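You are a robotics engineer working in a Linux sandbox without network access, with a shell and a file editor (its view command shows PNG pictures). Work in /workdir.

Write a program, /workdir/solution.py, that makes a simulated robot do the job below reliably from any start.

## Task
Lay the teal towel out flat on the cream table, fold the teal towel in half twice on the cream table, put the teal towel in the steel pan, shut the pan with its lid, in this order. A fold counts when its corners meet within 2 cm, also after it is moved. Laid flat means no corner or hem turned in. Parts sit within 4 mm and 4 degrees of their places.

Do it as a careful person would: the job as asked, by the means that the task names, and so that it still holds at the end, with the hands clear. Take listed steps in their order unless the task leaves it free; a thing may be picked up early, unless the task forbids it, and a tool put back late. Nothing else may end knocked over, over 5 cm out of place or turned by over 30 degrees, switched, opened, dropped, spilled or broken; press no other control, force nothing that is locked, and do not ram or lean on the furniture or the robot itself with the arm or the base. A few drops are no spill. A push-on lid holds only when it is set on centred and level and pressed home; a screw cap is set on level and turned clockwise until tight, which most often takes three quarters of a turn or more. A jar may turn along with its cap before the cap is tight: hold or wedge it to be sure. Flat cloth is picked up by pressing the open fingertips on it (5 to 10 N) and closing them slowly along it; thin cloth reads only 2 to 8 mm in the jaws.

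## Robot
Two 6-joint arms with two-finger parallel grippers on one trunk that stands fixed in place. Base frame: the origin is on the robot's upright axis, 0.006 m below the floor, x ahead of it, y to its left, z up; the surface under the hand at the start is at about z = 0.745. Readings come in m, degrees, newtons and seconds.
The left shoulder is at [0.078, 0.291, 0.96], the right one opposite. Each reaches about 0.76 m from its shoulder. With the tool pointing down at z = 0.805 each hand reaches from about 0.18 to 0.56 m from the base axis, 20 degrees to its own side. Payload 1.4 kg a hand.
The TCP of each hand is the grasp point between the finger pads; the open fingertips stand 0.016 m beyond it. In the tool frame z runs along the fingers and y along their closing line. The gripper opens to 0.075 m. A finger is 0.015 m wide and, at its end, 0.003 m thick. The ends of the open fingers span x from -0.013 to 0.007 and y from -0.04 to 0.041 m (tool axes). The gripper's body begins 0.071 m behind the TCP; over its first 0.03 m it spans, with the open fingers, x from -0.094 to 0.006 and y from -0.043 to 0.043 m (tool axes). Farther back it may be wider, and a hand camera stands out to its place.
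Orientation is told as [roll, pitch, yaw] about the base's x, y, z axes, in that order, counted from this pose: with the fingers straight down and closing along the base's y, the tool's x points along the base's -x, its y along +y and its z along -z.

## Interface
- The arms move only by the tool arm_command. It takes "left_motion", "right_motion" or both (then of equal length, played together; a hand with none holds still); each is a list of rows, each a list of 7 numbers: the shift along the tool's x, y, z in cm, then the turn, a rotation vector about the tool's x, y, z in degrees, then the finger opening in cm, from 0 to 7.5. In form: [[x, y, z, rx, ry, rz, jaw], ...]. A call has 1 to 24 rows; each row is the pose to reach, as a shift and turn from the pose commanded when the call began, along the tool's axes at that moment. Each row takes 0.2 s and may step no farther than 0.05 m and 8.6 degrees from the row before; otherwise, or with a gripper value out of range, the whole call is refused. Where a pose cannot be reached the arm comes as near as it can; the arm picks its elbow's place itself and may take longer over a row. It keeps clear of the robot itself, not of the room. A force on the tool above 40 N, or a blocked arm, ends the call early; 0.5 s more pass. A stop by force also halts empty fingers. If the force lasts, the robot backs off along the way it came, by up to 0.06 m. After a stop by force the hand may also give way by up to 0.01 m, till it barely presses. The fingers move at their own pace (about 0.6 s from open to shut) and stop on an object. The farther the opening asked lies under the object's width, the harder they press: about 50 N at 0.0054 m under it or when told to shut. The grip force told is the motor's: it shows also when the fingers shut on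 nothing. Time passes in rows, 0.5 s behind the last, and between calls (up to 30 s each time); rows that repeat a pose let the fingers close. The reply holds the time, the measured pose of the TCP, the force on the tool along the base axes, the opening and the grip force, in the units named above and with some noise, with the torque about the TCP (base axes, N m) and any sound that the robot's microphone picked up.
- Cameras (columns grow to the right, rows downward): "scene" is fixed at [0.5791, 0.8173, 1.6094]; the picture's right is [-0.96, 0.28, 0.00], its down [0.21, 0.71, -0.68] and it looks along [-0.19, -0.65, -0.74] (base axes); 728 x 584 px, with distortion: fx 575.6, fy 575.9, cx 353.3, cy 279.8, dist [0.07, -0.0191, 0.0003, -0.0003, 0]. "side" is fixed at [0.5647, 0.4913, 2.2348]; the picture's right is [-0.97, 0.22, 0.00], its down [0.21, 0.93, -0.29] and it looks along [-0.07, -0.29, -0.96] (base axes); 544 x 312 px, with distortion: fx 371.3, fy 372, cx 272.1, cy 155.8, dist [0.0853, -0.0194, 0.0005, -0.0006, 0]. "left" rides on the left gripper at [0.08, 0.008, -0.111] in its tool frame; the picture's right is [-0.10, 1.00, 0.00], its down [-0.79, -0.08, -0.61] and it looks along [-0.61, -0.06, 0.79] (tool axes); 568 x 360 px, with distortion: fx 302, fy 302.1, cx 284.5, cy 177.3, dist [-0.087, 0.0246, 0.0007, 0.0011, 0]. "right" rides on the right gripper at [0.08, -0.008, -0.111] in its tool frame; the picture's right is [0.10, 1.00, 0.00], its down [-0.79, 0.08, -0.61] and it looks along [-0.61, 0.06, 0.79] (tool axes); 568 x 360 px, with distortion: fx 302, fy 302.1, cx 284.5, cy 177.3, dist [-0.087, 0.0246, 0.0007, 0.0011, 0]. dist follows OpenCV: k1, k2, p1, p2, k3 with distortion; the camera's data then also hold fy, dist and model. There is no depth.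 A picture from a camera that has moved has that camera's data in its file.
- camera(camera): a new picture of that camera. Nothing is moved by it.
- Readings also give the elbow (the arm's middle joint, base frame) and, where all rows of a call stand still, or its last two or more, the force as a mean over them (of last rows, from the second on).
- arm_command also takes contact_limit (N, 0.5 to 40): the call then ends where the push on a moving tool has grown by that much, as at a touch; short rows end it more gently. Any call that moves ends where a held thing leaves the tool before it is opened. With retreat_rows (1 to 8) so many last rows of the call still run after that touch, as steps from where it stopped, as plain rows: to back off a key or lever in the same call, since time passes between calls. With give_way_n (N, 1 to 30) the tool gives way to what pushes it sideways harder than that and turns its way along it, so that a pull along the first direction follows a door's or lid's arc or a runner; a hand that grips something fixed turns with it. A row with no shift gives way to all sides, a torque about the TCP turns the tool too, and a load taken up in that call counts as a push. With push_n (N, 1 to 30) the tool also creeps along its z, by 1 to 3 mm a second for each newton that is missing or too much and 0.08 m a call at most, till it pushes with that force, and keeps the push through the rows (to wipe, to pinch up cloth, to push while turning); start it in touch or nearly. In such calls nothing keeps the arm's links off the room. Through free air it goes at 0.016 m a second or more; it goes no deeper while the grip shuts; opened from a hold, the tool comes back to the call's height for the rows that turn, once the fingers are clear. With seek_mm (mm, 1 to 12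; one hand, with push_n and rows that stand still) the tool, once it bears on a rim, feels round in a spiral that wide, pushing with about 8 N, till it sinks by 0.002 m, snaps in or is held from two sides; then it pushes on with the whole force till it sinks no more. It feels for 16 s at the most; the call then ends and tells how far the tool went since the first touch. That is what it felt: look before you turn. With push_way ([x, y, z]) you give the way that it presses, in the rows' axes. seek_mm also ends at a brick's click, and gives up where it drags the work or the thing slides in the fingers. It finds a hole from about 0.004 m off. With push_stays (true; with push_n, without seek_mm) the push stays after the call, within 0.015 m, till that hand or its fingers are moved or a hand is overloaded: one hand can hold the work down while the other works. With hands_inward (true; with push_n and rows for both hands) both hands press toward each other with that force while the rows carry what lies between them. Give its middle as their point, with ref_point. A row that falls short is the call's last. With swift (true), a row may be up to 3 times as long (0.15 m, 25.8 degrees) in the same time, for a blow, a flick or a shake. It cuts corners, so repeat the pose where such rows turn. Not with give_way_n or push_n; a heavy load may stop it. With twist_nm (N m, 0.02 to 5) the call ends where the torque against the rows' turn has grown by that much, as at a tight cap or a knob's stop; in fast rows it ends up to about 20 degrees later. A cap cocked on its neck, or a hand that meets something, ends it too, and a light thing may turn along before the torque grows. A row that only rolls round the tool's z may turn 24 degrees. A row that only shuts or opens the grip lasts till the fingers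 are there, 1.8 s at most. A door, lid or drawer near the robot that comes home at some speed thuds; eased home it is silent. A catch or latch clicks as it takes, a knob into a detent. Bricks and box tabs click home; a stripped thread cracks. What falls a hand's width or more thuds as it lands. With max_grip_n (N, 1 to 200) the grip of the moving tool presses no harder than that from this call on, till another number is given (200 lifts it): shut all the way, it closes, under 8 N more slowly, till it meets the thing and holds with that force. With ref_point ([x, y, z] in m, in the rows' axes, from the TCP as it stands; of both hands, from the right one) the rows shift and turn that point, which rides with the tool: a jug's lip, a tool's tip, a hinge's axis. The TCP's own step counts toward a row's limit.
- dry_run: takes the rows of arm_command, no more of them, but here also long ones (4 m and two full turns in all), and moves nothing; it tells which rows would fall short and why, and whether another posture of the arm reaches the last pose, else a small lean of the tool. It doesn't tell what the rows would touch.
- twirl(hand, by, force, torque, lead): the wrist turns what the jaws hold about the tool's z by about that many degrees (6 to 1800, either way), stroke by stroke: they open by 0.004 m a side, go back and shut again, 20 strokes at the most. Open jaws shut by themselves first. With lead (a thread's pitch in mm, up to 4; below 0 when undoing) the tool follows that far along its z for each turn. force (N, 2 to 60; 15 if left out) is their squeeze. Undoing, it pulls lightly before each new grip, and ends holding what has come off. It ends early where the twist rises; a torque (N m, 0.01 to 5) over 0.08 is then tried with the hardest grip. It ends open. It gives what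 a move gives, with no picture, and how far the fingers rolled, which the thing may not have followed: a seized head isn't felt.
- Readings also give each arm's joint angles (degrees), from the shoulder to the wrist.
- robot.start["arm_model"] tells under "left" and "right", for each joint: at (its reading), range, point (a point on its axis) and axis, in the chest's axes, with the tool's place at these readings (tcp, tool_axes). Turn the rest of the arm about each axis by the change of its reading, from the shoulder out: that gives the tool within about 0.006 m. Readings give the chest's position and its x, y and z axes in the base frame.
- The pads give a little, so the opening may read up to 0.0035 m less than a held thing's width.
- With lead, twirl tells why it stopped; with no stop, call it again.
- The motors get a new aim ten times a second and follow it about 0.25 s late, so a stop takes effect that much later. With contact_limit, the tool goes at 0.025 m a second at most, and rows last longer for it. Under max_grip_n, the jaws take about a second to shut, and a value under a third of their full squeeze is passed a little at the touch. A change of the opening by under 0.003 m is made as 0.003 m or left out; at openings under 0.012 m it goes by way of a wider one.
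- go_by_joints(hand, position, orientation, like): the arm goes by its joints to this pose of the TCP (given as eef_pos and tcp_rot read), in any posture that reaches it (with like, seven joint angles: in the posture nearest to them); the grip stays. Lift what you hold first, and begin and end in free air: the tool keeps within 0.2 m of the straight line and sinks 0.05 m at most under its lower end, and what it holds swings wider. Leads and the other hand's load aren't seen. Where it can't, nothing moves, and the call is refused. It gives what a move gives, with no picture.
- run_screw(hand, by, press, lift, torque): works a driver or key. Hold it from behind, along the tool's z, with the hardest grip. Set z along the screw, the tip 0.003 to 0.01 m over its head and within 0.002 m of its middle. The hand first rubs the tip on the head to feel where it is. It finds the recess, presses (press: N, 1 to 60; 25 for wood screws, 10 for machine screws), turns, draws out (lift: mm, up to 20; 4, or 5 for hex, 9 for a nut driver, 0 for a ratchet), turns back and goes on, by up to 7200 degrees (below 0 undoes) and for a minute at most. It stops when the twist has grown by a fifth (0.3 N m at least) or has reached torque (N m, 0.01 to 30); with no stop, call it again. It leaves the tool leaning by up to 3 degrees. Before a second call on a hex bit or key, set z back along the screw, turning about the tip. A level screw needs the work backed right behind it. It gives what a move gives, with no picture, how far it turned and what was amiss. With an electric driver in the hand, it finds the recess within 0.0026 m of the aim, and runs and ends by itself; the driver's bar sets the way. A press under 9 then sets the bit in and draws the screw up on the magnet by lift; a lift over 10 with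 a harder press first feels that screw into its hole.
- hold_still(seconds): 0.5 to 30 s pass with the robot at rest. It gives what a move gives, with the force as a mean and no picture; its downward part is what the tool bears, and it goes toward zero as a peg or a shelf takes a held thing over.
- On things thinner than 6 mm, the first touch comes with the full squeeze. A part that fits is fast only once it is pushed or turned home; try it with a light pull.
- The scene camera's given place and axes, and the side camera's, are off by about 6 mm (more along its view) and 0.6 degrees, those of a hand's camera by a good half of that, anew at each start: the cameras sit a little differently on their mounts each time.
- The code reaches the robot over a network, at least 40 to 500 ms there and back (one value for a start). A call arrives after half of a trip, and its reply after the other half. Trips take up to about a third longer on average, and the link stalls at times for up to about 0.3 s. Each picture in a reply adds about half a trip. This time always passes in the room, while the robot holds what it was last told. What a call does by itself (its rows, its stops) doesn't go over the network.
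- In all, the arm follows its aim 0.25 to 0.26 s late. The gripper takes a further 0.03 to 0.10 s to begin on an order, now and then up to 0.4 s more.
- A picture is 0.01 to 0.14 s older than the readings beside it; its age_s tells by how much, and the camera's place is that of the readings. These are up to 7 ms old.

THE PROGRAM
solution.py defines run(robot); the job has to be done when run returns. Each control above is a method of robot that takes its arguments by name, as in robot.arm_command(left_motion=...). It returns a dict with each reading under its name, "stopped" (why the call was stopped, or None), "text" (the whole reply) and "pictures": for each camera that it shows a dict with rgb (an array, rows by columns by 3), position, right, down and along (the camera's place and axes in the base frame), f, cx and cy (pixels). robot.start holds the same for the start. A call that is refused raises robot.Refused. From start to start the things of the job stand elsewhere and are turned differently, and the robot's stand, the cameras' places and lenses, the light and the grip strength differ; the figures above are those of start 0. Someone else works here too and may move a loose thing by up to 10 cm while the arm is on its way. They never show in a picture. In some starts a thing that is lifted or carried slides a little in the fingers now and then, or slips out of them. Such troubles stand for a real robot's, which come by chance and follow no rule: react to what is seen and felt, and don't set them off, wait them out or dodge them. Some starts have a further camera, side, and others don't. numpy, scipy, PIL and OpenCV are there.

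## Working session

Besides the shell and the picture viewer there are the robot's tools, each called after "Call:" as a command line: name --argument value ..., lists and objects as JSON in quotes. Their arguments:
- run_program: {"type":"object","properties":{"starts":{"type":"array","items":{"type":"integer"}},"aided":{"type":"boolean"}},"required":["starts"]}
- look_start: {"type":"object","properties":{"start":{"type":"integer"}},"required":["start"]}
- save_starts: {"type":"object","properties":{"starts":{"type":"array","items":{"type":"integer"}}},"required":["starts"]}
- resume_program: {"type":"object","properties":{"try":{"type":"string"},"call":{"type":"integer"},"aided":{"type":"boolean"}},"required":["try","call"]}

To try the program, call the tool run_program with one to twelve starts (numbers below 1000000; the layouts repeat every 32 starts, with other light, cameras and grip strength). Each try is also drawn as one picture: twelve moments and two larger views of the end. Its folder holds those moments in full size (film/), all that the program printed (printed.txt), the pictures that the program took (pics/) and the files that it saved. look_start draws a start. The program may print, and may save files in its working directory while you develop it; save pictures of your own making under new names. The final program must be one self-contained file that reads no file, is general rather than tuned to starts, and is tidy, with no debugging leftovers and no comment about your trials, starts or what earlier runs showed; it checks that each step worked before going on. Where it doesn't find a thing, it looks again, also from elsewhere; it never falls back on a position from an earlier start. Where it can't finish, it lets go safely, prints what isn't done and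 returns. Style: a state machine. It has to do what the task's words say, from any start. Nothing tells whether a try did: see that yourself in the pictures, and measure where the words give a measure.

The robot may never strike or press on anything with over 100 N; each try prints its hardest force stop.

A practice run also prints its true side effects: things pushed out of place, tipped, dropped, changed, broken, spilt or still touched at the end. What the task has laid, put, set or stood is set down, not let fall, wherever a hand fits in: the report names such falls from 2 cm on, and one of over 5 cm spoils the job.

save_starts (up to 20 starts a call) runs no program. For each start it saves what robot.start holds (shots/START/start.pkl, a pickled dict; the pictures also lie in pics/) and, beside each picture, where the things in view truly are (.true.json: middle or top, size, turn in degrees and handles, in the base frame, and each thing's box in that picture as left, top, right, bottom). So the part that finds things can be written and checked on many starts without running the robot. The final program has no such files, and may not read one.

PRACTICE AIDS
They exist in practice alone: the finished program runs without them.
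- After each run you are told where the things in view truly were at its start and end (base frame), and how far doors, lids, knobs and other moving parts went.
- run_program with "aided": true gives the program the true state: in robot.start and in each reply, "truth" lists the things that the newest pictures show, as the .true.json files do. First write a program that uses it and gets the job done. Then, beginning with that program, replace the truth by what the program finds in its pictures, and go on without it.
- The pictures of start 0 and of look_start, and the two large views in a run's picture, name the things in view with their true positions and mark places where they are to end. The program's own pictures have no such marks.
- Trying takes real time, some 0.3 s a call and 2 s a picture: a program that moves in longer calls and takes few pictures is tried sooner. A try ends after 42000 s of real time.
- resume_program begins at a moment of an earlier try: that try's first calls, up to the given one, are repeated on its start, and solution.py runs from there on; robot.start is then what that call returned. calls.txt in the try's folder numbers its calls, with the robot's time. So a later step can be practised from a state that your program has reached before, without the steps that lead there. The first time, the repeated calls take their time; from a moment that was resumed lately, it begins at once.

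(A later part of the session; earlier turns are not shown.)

```bash
cd /workdir; cat src/00_head.py src/35_outline.py src/60_world.py; sed -n 1,94p src/20_camera.py
```

```text
"""Spread a towel, fold it twice, lay it in a pan and shut the pan with its lid.

The job is a state machine (class Job, at the end). Every state looks before it acts, and the
state after it checks the result. Lengths are in metres, in the base frame; angles are in
radians unless a name or a comment says degrees.
"""
import itertools
from collections import Counter
from contextlib import suppress
from dataclasses import dataclass
from enum import Enum, auto
from functools import cached_property

import cv2
import numpy as np
from scipy import ndimage
from scipy.optimize import least_squares
from scipy.spatial.transform import Rotation

HANDS = ("left", "right")
OTHER = {"left": "right", "right": "left"}
SIDE = {"left": 1.0, "right": -1.0}
DEG = np.pi / 180
UP = np.array([0.0, 0.0, 1.0])


# ---------------------------------------------------------------- finding the towel

CLOTH = 0.005


class Outline:
    """Where the towel covers a level plane, as some pictures show it."""

    CELL = 0.002

    def __init__(self, pictures, z, centre, reach, whole=False):
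        self.grid = plan_grid(centre, 0, reach, self.CELL)
        teal = bare = np.zeros(self.grid.shape[:2], bool)
        for picture in pictures:
            pixels = picture.project(at_height(self.grid, z))
            covered = sample(picture.towel, pixels) > 0.5
            teal = teal | covered
            bare = bare | (~covered & (sample(cv2.dilate(picture.hidden, disc(4)), pixels, 1.0) == 0))
        teal &= ~bare
        labels, _ = ndimage.label(cv2.dilate(teal.astype(np.uint8), disc(3)))
        sizes = np.bincount(labels[teal], minlength=labels.max() + 1)
        self.mask = teal & (sizes[labels] >= max(60, sizes.max() * whole))
        self.cells = self.grid[self.mask]
        self.rim = self.grid[self.mask & ndimage.binary_dilation(bare & ~ndimage.binary_fill_holes(self.mask))]
        self.cut_off = self.grid[self.mask & ndimage.binary_dilation(~teal & ~bare, iterations=2)]
        self.area = len(self.cells) * self.CELL ** 2
        if len(self.rim) < 10:
            raise StepFailed("the towel wasn't seen")

    def around(self, point, radius):
        return self.cells[length(self.cells - point[:2]) < radius]

    def corner(self, out, near=None, radius=0.06):
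        """The point that sticks out farthest that way."""
        cells = self.cells if near is None else self.around(near, radius)
        if len(cells) < 40:
            raise StepFailed("the towel isn't where it was expected")
        reach = cells @ unit(out)
        return cells[reach > reach.max() - 0.003].mean(axis=0) + 0.002 * unit(out)

    def tip(self, out, near=None, radius=0.07):
        """A corner, and the way in which it points."""
        for _ in range(2):
            near, radius = self.corner(out, near, radius), 0.045
            out = unit(near - self.around(near, radius).mean(axis=0))
        return near, out

    def angle_at(self, corner, radius=0.04):
        return 2 * len(self.around(corner, radius)) * (self.CELL / radius) ** 2

    def edge(self, out, near):
        """Where the towel ends, going that way through a point."""
        aside, ahead = ((self.cells - near) @ np.column_stack([leftward(out), out])).T
        ahead = ahead[(np.abs(aside) < 0.01) & (np.abs(ahead) < 0.06)]
        if len(ahead) < 20:
            raise StepFailed("the towel isn't where it was expected")
        return near + out * np.sort(ahead)[-5]


class Shape:
    """An outline taken as a rectangle. Its corners go by (1 far or -1 near, 1 left or -1 right)."""

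    def __init__(self, outline, yaw):
        self.outline = outline
        centre, size, angle = cv2.minAreaRect((1000 * outline.cells).astype(np.float32))
        self.centre, self.size = np.array(centre) / 1000, np.sort(size) / 1000
        self.yaw = yaw + wrap((angle + 90 * (size[0] > size[1])) * DEG - yaw, np.pi)
        self.across, self.along = heading(self.yaw), leftward(heading(self.yaw))
        self.corners = {(i, j): outline.corner(i * self.across + j * self.along)
                        for i, j in ((1, 1), (-1, 1), (-1, -1), (1, -1))}
        self.angles = {key: outline.angle_at(corner) for key, corner in self.corners.items()}
        ring = np.array(list(self.corners.values()))
        following = np.roll(ring, -1, axis=0)
        self.widths, self.lengths = length(following - ring).reshape(2, 2).T
        self.raggedness = np.percentile(segment_distance(outline.rim[:, None], ring, following).min(axis=1), 99)

    def is_neat(self, folds):
        """Whether this is the towel lying flat, after so many folds. Only the far corners are then its own."""
        widths, lengths, area = (((0.278, 0.32), (0.425, 0.475), 0.124), ((0.115, 0.165), (0.42, 0.475), 0.06),
                                 ((0.115, 0.175), (0.19, 0.25), 0.029))[folds]
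        own = [angle for (side, _), angle in self.angles.items() if side == 1 or not folds]
        return (widths[0] < min(self.widths) and self.size[0] < widths[1] and self.outline.area > area
                and lengths[0] < min(self.lengths) and self.size[1] < lengths[1]
                and max(own) < 122 * DEG and self.raggedness < (0.025 if folds else 0.018))

    def open_hem(self, tried):
        """The long side (1 far, -1 near) that lies best spread out, with both its corners free; None if neither.

        A side counts as worse for each time that it has been tried.
        """
        def flaw(side):
            span = length(self.corners[side, 1] - self.corners[side, -1])
            return max(abs(span - 0.44) / 0.05, *(abs(self.angles[side, j] - 92 * DEG) / (36 * DEG) for j in (1, -1)))

        sides = [side for side in (-1, 1) if flaw(side) < 1 and tried.count(side) < 3 and self.outline.area > 0.085]
        return min(sides, key=lambda side: flaw(side) + 0.4 * tried.count(side), default=None)


def hem_contrast(picture, z, start, end):
    """How clearly a hem that lies on other cloth shows, roughly along this line."""
    cloth = np.where(cv2.erode(picture.towel, disc(2)) > 0, picture.grey, np.float32(np.nan))
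    share, across = np.linspace(0, 1, 50)[:, None, None], leftward(unit(end - start))
    best = 0.0
    for slant in np.arange(-0.03, 0.031, 0.002):
        aside = np.arange(-0.04, 0.04, 0.001)[:, None] + slant * (share - 0.5)
        strip = sample(cloth, picture.project(at_height(start + share * (end - start) + aside * across, z)), np.nan)
        dips = np.nan_to_num(np.clip(strip[:, :-6] + strip[:, 6:] - 2 * strip[:, 3:-3], -0.25, 0.25))
        best = max(best, dips.mean(axis=0).max())
    return best


# ---------------------------------------------------------------- what is known of the table

class Scene:
    """The table, the lid and the pan, and the looks that keep their places up to date."""

    SURE, LIKELY = 0.7, 0.5

    def __init__(self, body):
        self.body = body
        self.table_z = 0.74
        self.places = {}
        self.table = None

    def clear_view(self, points):
        """Draw the arms in so that the scene camera sees these points."""
        camera = self.body.lenses["scene"].told.p
        goals = {}
        for hand in HANDS:
            def cost(swing):
                balls = arm_balls(hand, rest_posture(hand, swing))
                gaps = segment_distance(balls[:, None, :3], points[None], camera) - balls[:, 3:]
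                return np.mean(gaps.min(axis=0) < 0.02) + 0.03 * abs(swing - 15 * DEG)

            goals[hand] = rest_posture(hand, min(np.arange(-30, 121, 15) * DEG, key=cost))
        self.body.travel(goals, JAW_OPEN)

    def viewpoints(self, hand, target, distances):
        """Free postures from which the hand's camera has the target between the open fingertips."""
        mount = self.body.calibration.mount(hand)
        sight = unit(np.array([0.008, 0, FINGERTIP]) - mount.p)
        found = []
        for yaw, ahead, aside, distance in itertools.product(np.arange(-140, 141, 20), (-24, -12, 0, 12, 24),
                                                             (-24, -12, 0, 12, 24), distances):
            axes = turn([aside * DEG, -ahead * DEG, 0]) @ tool_axes(yaw * DEG)
            pose = Pose(target - axes @ (mount.p + distance * sight), axes)
            if pose.p[2] > self.table_z + 0.13 and pose.p[0] < 0.62 and self.body.reaches(hand, pose, 7 * DEG):
                found.append(posture_for(hand, pose))
        return found

    def view(self, hand, target, distance):
        """A picture of a place on the table, from as steeply above it as the hand gets."""
        body, target = self.body, at_height(target, self.table_z)
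        options = [q for q in self.viewpoints(hand, target, (distance, 1.25 * distance))
                   if arms_gap({hand: q, OTHER[hand]: body.posture(OTHER[hand])}) > 0.05]

        def cost(posture):
            sight = (forward(hand, posture)[0] @ body.calibration.mount(hand)).p - target
            return length(unit(sight)[:2]) + length(sight) + 0.12 * length(posture - body.posture(hand))

        if options:
            body.travel({hand: min(options, key=cost)}, JAW_OPEN)
        return body.look(hand)

    def gap_to_things(self, pose, jaw, names=("lid", "pan")):
        """How far a hand at this pose is from the lid and from the pan."""
        balls = np.vstack([HAND_BALLS[:2] + [0, side * jaw / 2, 0, -0.004] for side in (1, -1)] + [HAND_BALLS[2:]])
        return min(box_gap(self.places[name].from_base(pose.to_base(balls[:, :3])), balls[:, 3], box)
                   for name in names for box in SOLIDS[name])

    def floor(self, spot):
        """The height of what a towel lies on there."""
        return self.table_z + SOLIDS["lid"][0, 1, 2] * (outside(self.places["lid"], OUTER_HALF, spot) < 0)

    def tour(self, hand, targets):
        """Pictures of each target from postures as unlike as can be."""
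        chosen = []
        away = rest_posture(OTHER[hand], 70 * DEG)
        for target, count in targets:
            options = [q for q in self.viewpoints(hand, target, (0.36, 0.46, 0.6))
                       if arms_gap({hand: q, OTHER[hand]: away}) > 0.04]
            for _ in range(count if options else 0):
                chosen.append(max(options, key=lambda q: min([length((q - c) * [1, 1, 1, 1, 1.5, 1]) for c in chosen] + [2])
                                  - 3 * length(forward(hand, q)[0].p - target)))
        pictures = []
        while chosen:
            chosen.sort(key=lambda q: -np.abs(q - self.body.posture(hand)).max())
            self.body.travel({hand: chosen.pop(), OTHER[hand]: away}, JAW_OPEN)
            pictures.append(self.body.look(hand))
        return pictures

    def search(self):
        """Find the lid and the pan roughly, anywhere on the table."""
        area = at_height(plan_grid((0.42, 0), 0, 0.6, 0.1)[:, 3:10].reshape(-1, 2), self.table_z)
        self.clear_view(area)
        found = {}
        pictures = [self.body.look("scene")]
        for swing in (-35, 0, 35, 70, None):
            for picture, name in itertools.product(pictures, FRAMES):
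                score, place = search_frame(picture, name, self.table_z,
                                            avoid=found["lid"][1] if name == "pan" and "lid" in found else None)
                if score > found.get(name, (0.45,))[0]:
                    found[name] = (score, place)
            if swing is None or len(found) == 2 and min(score for score, _ in found.values()) > 0.55:
                break
            self.body.travel({hand: rest_posture(hand, swing * DEG) for hand in HANDS})
            pictures = [self.body.look(hand) for hand in HANDS]
        if len(found) < 2:
            raise StepFailed("the lid or the pan wasn't found")
        self.places = {name: place for name, (_, place) in found.items()}

    def calibrate(self):
        """Look at the lid and the pan with every camera, and fit one true frame to it all."""
        self.search()
        pictures = [self.body.look("scene")]
        for hand in HANDS:
            near, far = sorted((place.p for place in self.places.values()), key=lambda p: length(p - SHOULDER[hand]))
            pictures += self.tour(hand, [(far, 3), (near, 4)])
        self.fit_to(pictures)
        self.table = find_table(pictures, self.places)

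    def fit_to(self, pictures):
        """First by the lid, which is hard to mistake, then by both things."""
        fixes, misfits = [], []
        for names, doubt in ((["lid"], 8), (FRAMES, 4), (FRAMES, 1.5)):
            known = {fix.picture.name for fix in fixes} | {"scene"}
            for name in FRAMES:
                self.places[name], _ = refine_place(pictures[:1], name, self.places[name])
            fixes = [fix_camera(picture, name, self.places[name], doubt if picture.name in known else 8)
                     for picture in pictures for name in names
                     if picture.name == "scene" or length(picture.project(self.places[name].p) - picture.middle) < 150]
            fixes = [fix for fix in fixes if fix]
            if fixes:
                self.places, misfits = self.body.calibration.fit(fixes, self.places, pictures)
        self.table_z = self.places["lid"].p[2]
        agreeing = Counter(fix.picture.name for fix, misfit in zip(fixes, misfits) if misfit < 5)
        if min(agreeing[hand] for hand in HANDS) < 2:
            raise StepFailed("the cameras don't agree")

    def nearer_hand(self, point):
        return min(HANDS, key=lambda hand: length((point[:2] - SHOULDER[hand][:2])))

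    def locate(self, name, pictures):
        """Bring a thing's place up to date; False if the pictures don't show it near its last place."""
        known = self.places[name]
        place, share = refine_place(pictures, name, known)
        if share < self.SURE or length(place.p - known.p) > 0.01:
            other = next(self.places[key] for key in FRAMES if key != name)
            for picture in pictures:
                _, rough = search_frame(picture, name, self.table_z, known.p, 0.36, avoid=other)
                if rough is not None:
                    anew, agreeing = refine_place(pictures, name, rough, (9, 5, 3))
                    if agreeing > share + 0.1:
                        place, share = anew, agreeing
        if share > self.LIKELY:
            self.places[name] = place
        return share > self.LIKELY

    def has_moved(self, name):
        """Whether the scene camera shows a thing at another place than its last."""
        known = self.places[name]
        self.locate(name, [self.body.look("scene")])
        if length(self.places[name].p - known.p) < 0.015 and abs(wrap(self.places[name].yaw - known.yaw, np.pi)) < 4 * DEG:
            self.places[name] = known
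        return self.places[name] is not known

    def find(self, name):
        """Look at a thing from close by and, if it isn't there, search for it."""
        for distance in (0.4, 0.55, 0.45):
            centre = self.places[name].p
            if self.locate(name, [self.view(self.nearer_hand(centre), centre, distance)]):
                return self.places[name]
            if distance > 0.5:
                self.search()
        raise StepFailed(f"the {name} wasn't found")

    def survey(self, pictures, height, centre):
        """The towel's outline, with further looks at the parts that these pictures don't show."""
        for _ in range(4):
            outline = Outline(pictures, self.table_z + height, centre, 0.65, whole=True)
            if len(outline.cut_off) < 12:
                break
            spot = outline.cut_off[length(outline.cut_off - outline.cells.mean(axis=0)).argmax()]
            pictures = pictures + [self.view(self.nearer_hand(spot), spot, 0.38)]
        return outline

    def overview(self, centre):
        """A picture of the table with the arms out of the way; things that were moved are found anew."""
        around = plan_grid(centre, 0, 0.28, 0.07).reshape(-1, 2)
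        rims = [border(place.p, place.yaw, OUTER_HALF)[::5] for place in self.places.values()]
        self.clear_view(at_height(np.vstack([around] + rims), self.table_z))
        picture = self.body.look("scene")
        for name in FRAMES:
            if not self.locate(name, [picture]):
                centre = self.places[name].p
                self.locate(name, [self.view(self.nearer_hand(centre), centre, 0.45)])
        for wall in SOLIDS["pan"]:
            picture.hide_hull(self.places["pan"].to_base(box_corners(wall)))
        return picture


# ---------------------------------------------------------------- pictures

class Picture:
    """A picture with its lens and the pose of its camera (axes: right, down, along)."""

    def __init__(self, name, data):
        self.name = name
        self.rgb = np.asarray(data["rgb"], np.uint8)
        self.focal = np.array([data["f"], data.get("fy", data["f"])], float)
        self.middle = np.array([data["cx"], data["cy"]], float)
        self.dist = np.asarray(data.get("dist", np.zeros(5)), float)
        axes = np.column_stack([data["right"], data["down"], data["along"]])
        self.told = Pose(np.asarray(data["position"], float), turn(turn_vector(axes)))
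        self.camera = self.told
        self.posture = None
        self.hidden = np.zeros(self.rgb.shape[:2], np.uint8)

    def project(self, points, camera=None):
        local = (camera or self.camera).from_base(points)
        x, y = np.moveaxis(local[..., :2] / np.maximum(local[..., 2:], 1e-3), -1, 0)
        k1, k2, p1, p2, k3 = self.dist
        r2 = np.minimum(x * x + y * y, 1.8)
        xy = np.clip(x * y, -1, 1)
        gain = 1 + r2 * (k1 + r2 * (k2 + r2 * k3))
        bent = np.stack([x * gain + 2 * p1 * xy + p2 * (r2 + 2 * np.minimum(x * x, 1.8)),
                         y * gain + 2 * p2 * xy + p1 * (r2 + 2 * np.minimum(y * y, 1.8))], axis=-1)
        return np.clip(bent * self.focal + self.middle, -2e4, 2e4)

    def hide_balls(self, balls):
        for ball, pixel, local in zip(balls, self.project(balls[:, :3]), self.camera.from_base(balls[:, :3])):
            if local[2] > 0.45 * length(local):
                radius = self.focal[0] * ball[3] * length(local) / local[2] ** 2
                cv2.circle(self.hidden, pixel.round().astype(int).tolist(), int(radius), 1, -1)

    def hide_hull(self, points):
        local = self.camera.from_base(points)
        ahead = points[local[:, 2] > 0.4 * length(local)]
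        if len(ahead) > 2:
            cv2.fillConvexPoly(self.hidden, cv2.convexHull(self.project(ahead).round().astype(np.int32)), 1)

    def hide_fingers(self, tool, jaw):
        """Mask the fingers and the body of a hand."""
        for side in (1, -1):
            self.hide_hull(tool.to_base((FINGER + [0, jaw / 2, 0]) * [1, side, 1]))
        self.hide_hull(tool.to_base(box_corners(PALM)))

    @cached_property
    def smooth(self):
        return cv2.GaussianBlur(self.rgb.astype(np.float32), (0, 0), 0.7)

    @cached_property
    def tealness(self):
        """How much more green and blue than red each pixel is, beyond the bright table's share."""
        red, green, blue = np.moveaxis(self.smooth + 6, 2, 0)
        ratio = np.log((green + blue) / 2 / red)
        bright = red >= 0.75 * np.percentile(red[::4, ::4], 96)
        return ratio - np.percentile(ratio[bright], 30)

    @cached_property
    def towel(self):
        """Mask of the teal pixels."""
        _, green, blue = np.moveaxis(self.smooth + 6, 2, 0)
        sure = ((self.tealness > 0.5) & (np.abs(np.log(green / blue)) < 0.32)).astype(np.uint8)
        sure = cv2.morphologyEx(sure, cv2.MORPH_OPEN, disc(1))
        grown = ndimage.binary_dilation(sure, iterations=40, mask=self.tealness > 0.4)
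        grown = ndimage.binary_dilation(grown, iterations=4, mask=self.tealness > 0.29)
        return cv2.morphologyEx(grown.astype(np.uint8), cv2.MORPH_CLOSE, disc(2))

    @cached_property
    def grey(self):
        return np.log(self.smooth.mean(axis=2) + 8)

    @cached_property
    def clear_grey(self):
        """Log brightness; not a number on the robot and on the towel."""
        return np.where(cv2.dilate(self.hidden | self.towel, disc(3)) > 0, np.float32(np.nan), self.grey)

    @cached_property
    def dark_lines(self):
        lines = cv2.morphologyEx(self.grey, cv2.MORPH_BLACKHAT, disc(9 if self.name in HANDS else 4))
        return np.where(np.isnan(self.clear_grey), np.float32(np.nan), lines)


def disc(radius):
    return cv2.getStructuringElement(cv2.MORPH_ELLIPSE, (2 * radius + 1,) * 2)


def sample(image, pixels, outside=0.0):
    pixels = np.asarray(pixels, np.float32)
    values = cv2.remap(np.asarray(image, np.float32), pixels.reshape(-1, pixels.shape[-2], 2), None,
                       cv2.INTER_LINEAR, borderValue=(outside,) * 3)
    return values.reshape(pixels.shape[:-1] + image.shape[2:])
```

```bash
cd /workdir; cat dev/exp_f.py; echo ------; cat dev/exp_b3.py; echo -----; cat dev/exp_w.py; echo ----; cat dev/job.py; cat dev/y.sh dev/y2.sh dev/snap.sh
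```

```text
MAX_T=2500;STOP_AT=('recover','fetch_lid','grab','stow')
def tf(tag,out):
    b=JOB.body;z=JOB.scene.table_z;b.look('left');c=true_corners()[JOB.pair]-UP*z;org=b.tip('left')-UP*z
    g=lambda v:'%3d,%3d,%3d'%tuple(mm([-(v-org)[:2]@leftward(out),(v-org)[:2]@out,v[2]-org[2]]))
    print(f"~{ROBOT.n:3d} {tag:6s} o{b.opening('left')*1000:4.1f} tip{mm(org)} | B",g(c[1]),'A',g(c[0]),'A-B',mm(c[0]-c[1]))
def _f1(self):
    body, hands, corners = self.body, self.hands, self.shape.corners
    for hand in HANDS:
        hands.pinch_middle(hand, corners[-1, SIDE[hand]], corners[1, SIDE[hand]])
    span = length(body.tip("left") - body.tip("right"));aside=0
    hands.carry(self.both((0.02, 0.12, span), (0.07, 0.2, span), aside=aside), 0.5,
                {hand: self.site.yaw - SIDE[hand] * np.pi / 2 for hand in HANDS})
    span = hands.tighten(0.46);T=X.get('tip',28);E=X.get('x',-.09)
    steps = np.array([(0.14, 0.17, 80), (0.13, 0.14, 80), (0.06, 0.112, 80), (0.01, 0.075, 65), (E+.05, 0.035, 45), (E, 0.02, T)])
    hands.carry(self.both(*[(x, height, span) for x, height, _ in steps], aside=aside), 0.4,
                tipping=np.outer(steps[:, 2] * DEG, -self.site.axes[:, 1]))
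    c=true_corners()
    for h in HANDS: k=np.argsort(-SIDE[h]*c[:,1])[:2];k=k[np.argsort(c[k,2])];print('~',h,mm(c[k]-body.tip(h)))
    body.move({h:[(None,.025),(None,.04)]+[(body.aimed_pose(h).shifted(self.site.axes@[dx,SIDE[h]*.005,dz]),.04) for dx,dz in ((-.008,.02),(-.008,.05),(.02,.12))] for h in HANDS},.4)
    self.folds = 1
    return State.INSPECT
if X.get('f1',1): Job.fold_once=_f1
def _f2(self):
    body, hands, corners = self.body, self.hands, self.shape.corners
    out = unit(corners[1, 1] - corners[1, -1])
    inward, angle = leftward(out), bearing(out)
    c=true_corners();k=np.argsort(-c[:,1])[:2];self.pair=k[np.argsort(c[k,2])]
    grip=EndGrip('left',0,X.get('fc',.048));drag=max(.03,X.get('y',.1)-corners[1,-1][1]);EndGrip.TILT=X.get('t0',28);EndGrip.DEPTH=X.get('D',.032)
    def right_corner(near):
        return self.outline([body.look("right")], 1.5 * CLOTH).corner(-out - inward, near, 0.1)
    self.scene.view("right", corners[1, -1] + 0.03 * out, 0.3)
    corner, edge = hands.take_end(grip, corners[1, 1], out, 2);tf('up',out)
    before = right_corner(corners[1, -1])
    start = body.tip("left")[:2]
    taut = (start + out * 0.04, 0.02, angle, grip.TILT)
    hands.carry_end(grip, [(start, 0.025, angle, grip.TILT), taut], 0.5);tf('taut',out)
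    depth = (edge + right_corner(before) - before - body.tip("left")[:2]) @ out
    top = (corners[1, -1] + inward * grip.from_corner + out * (drag + 0.3), 0.21, angle, 0)
    hands.carry_end(grip, [taut, (0.7 * taut[0] + 0.3 * top[0], 0.11, angle, 15), top], 0.5);tf('top',out)
    target = corners[1, -1] + out * drag
    target = self.outline([self.scene.view("right", target, 0.3)], 1.5 * CLOTH).corner(-out - inward, target, 0.12)
    dbg("fold2", mm(target), "depth", mm(depth), "aside", mm((start - corner) @ inward))
    body.travel({"right": rest_posture("right", 10 * DEG)})
    goal = target + inward * ((start - corner) @ inward) + out * (np.clip(depth, 0.01, 0.04) - X.get('over',.008));E=X.get('end',-40)
    hands.carry_end(grip, [top] + [(goal + out * way, height, angle, tilt) for way, height, tilt in
                                   ((0.128, 0.14, .6*E), (0.048, 0.07, E), (0.013, 0.04, E), (0, X.get('h',.024), E))], 0.4);tf('down',out)
    p=body.aimed_pose('left')
    for i,(a,up,j) in enumerate(X.get('rel',((0,.01,.03),(.02,.014,.03),(.025,.08,.03)))):
        body.move({"left": [(p.shifted(at_height(-a * out, up)), j)]}, 0.25);tf(f'rel{i}',out)
    self.folds, self.corner = 2, target
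    return State.INSPECT
Job.fold_again=_f2
------
Job.MOST_VISITS=100
import json as _json
_rng=np.random.default_rng()
pick=lambda *v:v[_rng.integers(len(v))]
def _rel(w):
    c=true_corners()-UP*JOB.scene.table_z;c=c[JOB.order];d=c[:,:2]-c[1:3,:2].mean(0)
    return [mm(np.c_[d@leftward(w),-d@w,c[:,2]]),mm(length(d[:,None]-d).max())]
def close_look(self,corner,out,pitch):
    mount=self.body.calibration.mount('right');sight=unit(np.array([0.008,0,FINGERTIP])-mount.p)
    axes=tool_axes(bearing(-out),(pitch-30)*DEG);pose=Pose(at_height(corner,self.scene.table_z+.012)-axes@(mount.p+.225*sight),axes)
    with suppress(StepFailed): self.body.go_to('right',pose,JAW_OPEN)
    return self.body.look('right')
def lay_steps(centre,angle,X,E):
    way=heading(angle);d=heading(angle+20*DEG);a=angle+X['psi']*DEG;S=-.135
    return [(centre+d*s,h,a,t) for s,h,t in ((-.05,.32,0),(S,.235,0),(S+.055,.175,0),(.025,.09,E/2),(.085,X['h'],E))]
def plan_lay(self,pan,X):
    best=None
    for lean,E,q in itertools.product(range(-20,41,5),(20,10,30,0,40),(1,-1)):
        g=EndGrip('right',lean*DEG,0);sq=bearing(pan.p-SHOULDER['right'])-np.pi/2-X['psi']*DEG;a=sq+wrap(pan.yaw+q*np.pi/2-sq)
        cost=abs(lean)+.7*abs(E-20)+abs(a-sq);steps=lay_steps(pan.p[:2],a,X,E);xy,h,aa,t=steps[-1]
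        if (best is None or cost<best[0]) and self.hands.fits('right',tip_pose(at_height(xy,self.scene.table_z+h),g.axes(aa,t)),.04):
            with suppress(StepFailed):
                [self.body.reaching_pose('right',at_height(xy,self.scene.table_z+h),g.axes(aa,t)) for xy,h,aa,t in steps];best=(cost,g,steps,a)
    if best is None: raise StepFailed('no way')
    return best[1:]
def cycle(self,X,real):
    b,H,z=self.body,self.hands,self.scene.table_z;S=self.shape;u=-S.along;ang=bearing(u);corner=S.corners[1,-1];R=dict(X,real=real,n0=ROBOT.n,before=_rel(u))
    if real: pan=self.scene.find('pan');g2,steps,a=plan_lay(self,pan,X);centre=pan.p[:2]
    else: centre=self.site.p[:2]+[-.045,0];a=self.site.yaw-np.pi/2;steps=lay_steps(centre,a,X,20)
    FP=lambda g,edge,s:(finger_pose(at_height(edge-u*(-.012+s*(X['depth']+.012)),z),g.axes(ang,X['tilt']+s*(28-X['tilt'])),u,.075*(1-s)),.075*(1-s))
    g=next((g for g in [EndGrip('right',l*DEG,0) for l in (0,5,-5,10,-10,15,20)] if all(H.fits('right',FP(g,corner-leftward(u)*X['fc'],s)[0],.075) for s in (0,1))),None)
    if g is None: raise StepFailed('no grip')
    if not real: g2=EndGrip('right',g.lean+X['lean']*DEG,0)
    o=H.hover('right',tip_pose(at_height(corner-leftward(u)*.02,z),g.axes(ang,0)),.012)
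    corner=o.corner(u+leftward(u),corner);edge=o.edge(u,corner-leftward(u)*X['fc']);p=FP(g,edge,0)[0]
    push={'push_way':(-p.axes[2]).tolist(),'max_grip_n':X['sq']}
    b.go_to('right',p.shifted(UP*.04),.075);b.sink('right',p,.075,(.025,.016,.008,0.));b.play({'right':[(None,.075)]*4},push_n=6,**push)
    off=b.aimed_pose('right').p-p.p
    b.play({'right':[(q.shifted(off),j) for q,j in [FP(g,edge,s) for s in np.arange(1,9)/8]]},push_n=12,**push);ops=[b.opening('right')]
    H.ease_off('right',FP(g,edge,1)[0].p[2]+.025);ops+=[b.opening('right')]
    c=true_corners()[self.order]-b.tip('right');R['grip']=mm(np.c_[c[:,:2]@leftward(u),-c[:,:2]@u,c[:,2]])
    start=b.tip('right')[:2];ang=steps[0][2]+wrap(ang-steps[0][2]);s2=start+u*X['pre']
    H.carry_end(g,[(start,.025,ang,28)]+[(s2,.03,ang,28)]*(X['pre']>0)+[(s2-.02*u,.12,ang,22),(s2-.02*u,.3,ang,12),steps[0]],.5);b.look('right');w=heading(a);R['hang']=_rel(w);ops+=[b.opening('right')]
    H.carry_end(g2,steps,.5);R['down']=_rel(w);ops+=[b.opening('right')]
    pose=b.aimed_pose('right');v=heading(steps[0][2])
    b.move({'right':[(pose.shifted(at_height(s*v,up)),.04) for s,up in ((0,0),(.012,0),(.024,.012),(.03,.06))]},.25)
    H.carry({'right':[b.tip('right')+UP*.04]});b.look('right')
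    if real:
        picture=self.scene.view('right',pan.p,.4)
        for wall in SOLIDS['pan']: picture.hide_hull(pan.to_base(box_corners(wall+[[-.003],[.003]])))
        picture.towel&=~picture.hidden
    else: picture=self.scene.view('right',centre,.36)
    self.shape=S=Shape(self.outline([picture],2*CLOTH,True),a+np.pi/2)
    print('CYCLE',_json.dumps(dict(R,n=ROBOT.n,after=_rel(-S.along),ops=np.round(np.array(ops)*1000,1).tolist(),take=round(g.lean/DEG),put=round(g2.lean/DEG),end=steps[-1][3],size=mm(S.size),w=mm(S.widths),l=mm(S.lengths),rag=mm(S.raggedness),area=S.outline.area,dyaw=round((S.yaw-a)/DEG-90),off=mm([(S.centre-centre)@leftward(w),(S.centre-centre)@w]))))
    return _rel(w)[1]
def _stow(self):
    out=-self.shape.along;corner=self.shape.corners[1,-1];self.order=np.argsort(self.z4)
    self.body.travel({'left':rest_posture('left',30*DEG)})
    close_look(self,corner,out,58);print('CLOSE',ROBOT.n,*corner,bearing(out),Job.FOLDING_GRIP,_rel(out))
    N=pick(3,5,7)
    for k in range(N):
        X=dict(fc=pick(.02,.026,.032),tilt=pick(14,28),depth=pick(.026,.036,.046),psi=pick(12,22,32),pre=pick(0,.06),h=pick(.025,.04),lean=pick(0,15),sq=40)
        gap=cycle(self,X,k==N-1)
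        if gap>36 or min(self.shape.widths)<.1: break
    self.stowed=False;self.folds=0
    return State.INSPECT
Job.stow=_stow
_fa=Job.fold_again
def _fa2(self): Job.FOLDING_GRIP=pick(.034,.048);return _fa(self)
Job.fold_again=_fa2
-----
def tw(tag,u):
    b=JOB.body;z=JOB.scene.table_z;b.look('right');c=(true_corners()-UP*z)[JOB.order];org=b.tip('right')-UP*z
    g=lambda v:'%3d,%3d,%3d'%tuple(mm([(v-org)[:2]@leftward(u),-(v-org)[:2]@u,v[2]]))
    print(f"~{ROBOT.n:3d} {tag:6s} o{b.opening('right')*1000:4.1f} z{org[2]*1000:3.0f} |",' '.join(g(v) for v in c),'G',mm(length(c[:,None,:2]-c[:,:2]).max()))
def _stow(self):
    begin(self);u=out;corner=self.shape.corners[1,-1];centre=self.site.p[:2]+[-.045,0]
    for x in X.get('seq',[{}]):
        Y=dict(X,**x);v=leftward(u);J=Y['jaw'];spot=lambda c:c-Y['a']*u-Y['b']*v;yaw=bearing(u)+Y['rho']*DEG
        o=H.hover('right',H.grip_pose('right',spot(corner),yaw,0),.012);corner=o.corner(u+v,corner)
        H.press('right',H.grip_pose('right',spot(corner),yaw,0),J,at_height(-heading(yaw)*Y.get('sl',0),0),force=Y.get('f',7));tw('up',u)
        rel=b.yaw('right')-bearing(u);a=self.site.yaw-np.pi/2;w=heading(a);P=(.111-Y['a'])*w+(.074-Y['b'])*leftward(w);d=unit(P);L=length(P)+.133
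        pt=lambda s,h:at_height(centre+s*d,z+h)
        H.carry({'right':[b.tip('right')+UP*.1,pt(-.05,.3)]},.5,{'right':a+rel});tw('hang',w)
        H.carry({'right':[pt(-.125,L),pt(-.133+.29*L,.76*L),pt(-.133+.7*L,.42*L),pt(length(P),Y.get('h',.04))]},.5);tw('low',w)
        pose=b.aimed_pose('right')
        if Y.get('air'):
            b.move({'right':[(pose.shifted(at_height(s*d,up)),j) for s,up,j in ((0,0,J),(.005,0,J),(.012,0,J),(.015,.06,J))]},.25)
        else:
            H.carry({'right':[pt(length(P)+.01,.014)]},.3);tw('down',w);pose=b.aimed_pose('right')
            b.play({'right':[(pose.shifted(at_height(.01*s*d,-.01)),J*s) for s in np.arange(1,7)/6]},.3);tw('open',w)
            b.move({'right':[(pose.shifted(UP*.06),None)]},.4)
        H.carry({'right':[b.tip('right')+UP*.04]});tw('after',w)
        S=Shape(self.outline([self.scene.view('right',centre,.36)],2*CLOTH,True),a+np.pi/2);print('~ w',mm(S.widths),'l',mm(S.lengths),'yaw',round((S.yaw-a)/DEG-90),'off',mm(S.centre-centre))
        u=-S.along;corner=S.corners[1,-1]
    return State.INSPECT
Job.stow=_stow
----

# ======== job harness
import io as _io
JOB=None
def dbg(*a): print('    ',ROBOT.n,*[np.round(x,4).tolist() if isinstance(x,(np.ndarray,float)) else x for x in a])
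def mm(v): return np.round(np.asarray(v,float)*1000).astype(int).tolist()
def true_corners(): return np.array(TRUTH['towel']['own_corners']) if 'towel' in TRUTH else np.zeros((4,3))
def truth_line():
    if 'towel' not in TRUTH: return ''
    c=true_corners()-UP*JOB.scene.table_z;d=length(c[:,None,:2]-c[None,:,:2])
    if d.max()<.08: JOB.z4=c[:,2];k=np.argsort(c[:,2]);return f"GAP {d.max()*1000:.0f} {mm(c[k]-np.r_[c[:,:2].mean(0),0])} at {mm(c[:,:2].mean(0))}"
    if max(d[1,2],d[0,3])<.06: return f"gaps {mm((c[1]-c[2])*np.sign(c[1,2]-c[2,2]))} {mm((c[0]-c[3])*np.sign(c[0,2]-c[3,2]))} at {mm(c[[1,0]])}"
    return f"open {TRUTH['towel']['lies_open']} {mm(c)}"
def err(name,place):
    if name not in TRUTH: return f"{name} {mm(place.p)} {place.yaw/DEG:.1f}"
    T=TRUTH[name];c=np.array(T.get('centre') or T['top']);h={'lid':.02,'pan':.03,'table':0}[name]
    return f"{name} err {mm(place.to_base([0,0,h])-c)} {wrap(place.yaw/DEG-T['yaw']-90*(name=='table'),180):.1f}"
def dbg_lid(tag,place,share,guess): dbg(tag,err('lid',place),f"tilt {np.arccos(min(1,place.axes[2,2]))/DEG:.1f}/{TRUTH.get('lid',{}).get('tilt')} share {share:.2f} z {mm(place.p[2]-JOB.scene.table_z)} guess",err('lid',guess))
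def dbg_shape(s): dbg('shape',mm(s.centre),f'yaw {s.yaw/DEG:.0f} area {s.outline.area:.3f}','size',mm(s.size),'w',mm(s.widths),'l',mm(s.lengths),'ang',[round(a/DEG) for a in s.angles.values()],'rag',mm(s.raggedness),'|',truth_line())
def dbg_end(tag,angle):
    if 'towel' not in TRUTH: return dbg(tag,JOB.body.opening('right'))
    ROBOT.camera(camera='right');c=true_corners()-UP*JOB.scene.table_z
    if tag=='up': JOB.order=np.argsort(JOB.z4)
    c=c[getattr(JOB,'order',np.arange(4))];w=heading(angle);d=c[:,:2]-c[:,:2].mean(0)
    dbg(tag,f"o{JOB.body.opening('right')*1000:.1f} GAP {length(d[:,None]-d).max()*1000:.0f}",mm(np.c_[d@leftward(w),-d@w,c[:,2]]))
def dbg_final():
    if 'lid' in TRUTH: L,P=TRUTH['lid'],TRUTH['pan'];dbg('LID',mm(np.array(L['centre'])-P['centre']),wrap(L['yaw']-P['yaw'],180),'tilt',L['tilt'],truth_line())
class _P(_pk.Pickler):
    def persistent_id(s,o):
        if o is ROBOT: return 'ROBOT'
        if isinstance(o,type) and globals().get(o.__name__) is o and o.__module__==Job.__module__: return o.__name__
class _U(_pk.Unpickler):
    def persistent_load(s,k): return globals()[k]
def snapshot(job):
    import zlib
    for p in job.body.lenses.values(): p.rgb=p.hidden=None
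    f=_io.BytesIO();o=job.shape and job.shape.outline
    if o: keep=o.grid,o.mask;o.grid=o.mask=None
    _P(f).dump(job)
    if o: o.grid,o.mask=keep
    with open('snaps.pkl','ab') as g: _pk.dump((ROBOT.n,zlib.compress(f.getvalue())),g)
def _wrap(name):
    fn=getattr(Job,name)
    def go(self):
        if name in globals().get('STOP_AT',()) or ROBOT.t>globals().get('MAX_T',1500): print(ROBOT.n,'stop at',name);snapshot(self);return State.DONE
        snapshot(self);print(ROBOT.n,f't{ROBOT.t:.0f}',name.upper(),[round(self.body.opening(h)*1000,1) for h in HANDS if self.body.jaw[h]<.002] or '')
        try: nxt=fn(self)
        except StepFailed as e:
            print('   FAILED at',ROBOT.n,' < '.join(f'{f.name}:{f.lineno}' for f in _tb.extract_tb(e.__traceback__)[:0:-1]));raise
        if 'after' in globals(): nxt=after(self,name,nxt)
        if name=='calibrate': dbg(*[err(n,p) for n,p in self.scene.places.items()],err('table',self.scene.table))
        if name=='clear_site': dbg('site',mm(self.site.p[:2]),round(self.site.yaw/DEG),'lid gap',mm(outside(self.site,TOWEL_HALF,border(self.scene.places['lid'].p,self.scene.places['lid'].yaw,OUTER_HALF)).min()))
        if name in('grab','take_tail','take_flap','take_hem') and 'towel' in TRUTH:
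            ROBOT.camera(camera='scene');dbg('held',*[(h[0],int(length(true_corners()-self.body.tip(h)).argmin()),mm(length(true_corners()-self.body.tip(h)).min())) for h in HANDS if self.body.holds(h)])
        return nxt
    setattr(Job,name,go)
_loc=Scene.locate
def _locate(self,name,pictures):
    old=self.places[name];ok=_loc(self,name,pictures);share=refine_place(pictures,name,self.places[name],(2,))[1];moved=length(old.p-self.places[name].p)
    if not ok or share<.7 or moved>.008 or pictures[0].name!='scene': dbg('locate',pictures[0].name,ok,f'{share:.2f} moved',mm(moved),err(name,self.places[name]))
    return ok
Scene.locate=_locate
@logged
def run(robot):
    global JOB
    for s in State:
        if hasattr(Job,s.name.lower()): _wrap(s.name.lower())
    if 'SNAP' in globals():
        import zlib
        JOB=_U(_io.BytesIO(zlib.decompress(SNAP))).load();JOB.body.wait(.5)
        if 'tweak' in globals(): tweak(JOB)
    else: JOB=Job(robot)
    JOB.run()

def dbg_rel(tag,v,seat):
    if 'lid' not in TRUTH: return dbg(tag,v)
    ROBOT.camera(camera='right');L,P=TRUTH['lid'],TRUTH['pan'];d=np.array(L['centre'])-P['centre']
    dbg(tag,v,f"{mm(d@seat.axes)} {wrap(L['yaw']-P['yaw'],180):.0f} t{L['tilt']}")
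#!/bin/bash
cd /workdir; echo "X=dict($1)" > dev/var.py; dev/build.sh dev/exp_p.py dev/var.py dev/${2:-exp_t}.py dev/snap.py dev/job.py | grep -v "^built" | grep -v "undefined set() set() unused set()"
#!/bin/bash
cd /workdir; echo "X=dict($1)" > dev/var.py; dev/build.sh dev/var.py dev/${2:-exp_f}.py dev/snap.py dev/job.py | grep -v "^built" | grep -v "undefined set() set()"
#!/bin/bash
# snap.sh RUN CALL : embed the job's state at that call
python3 - "$@" <<'P' > /workdir/dev/snap.py
import sys,pickle
f=open('/workdir/runs/%s/snaps.pkl'%sys.argv[1].replace('_','_start'),'rb');got=None
while True:
    try:n,b=pickle.load(f)
    except EOFError:break
    if n==int(sys.argv[2]):got=b
assert got
print('SNAP=',repr(got))
P
```

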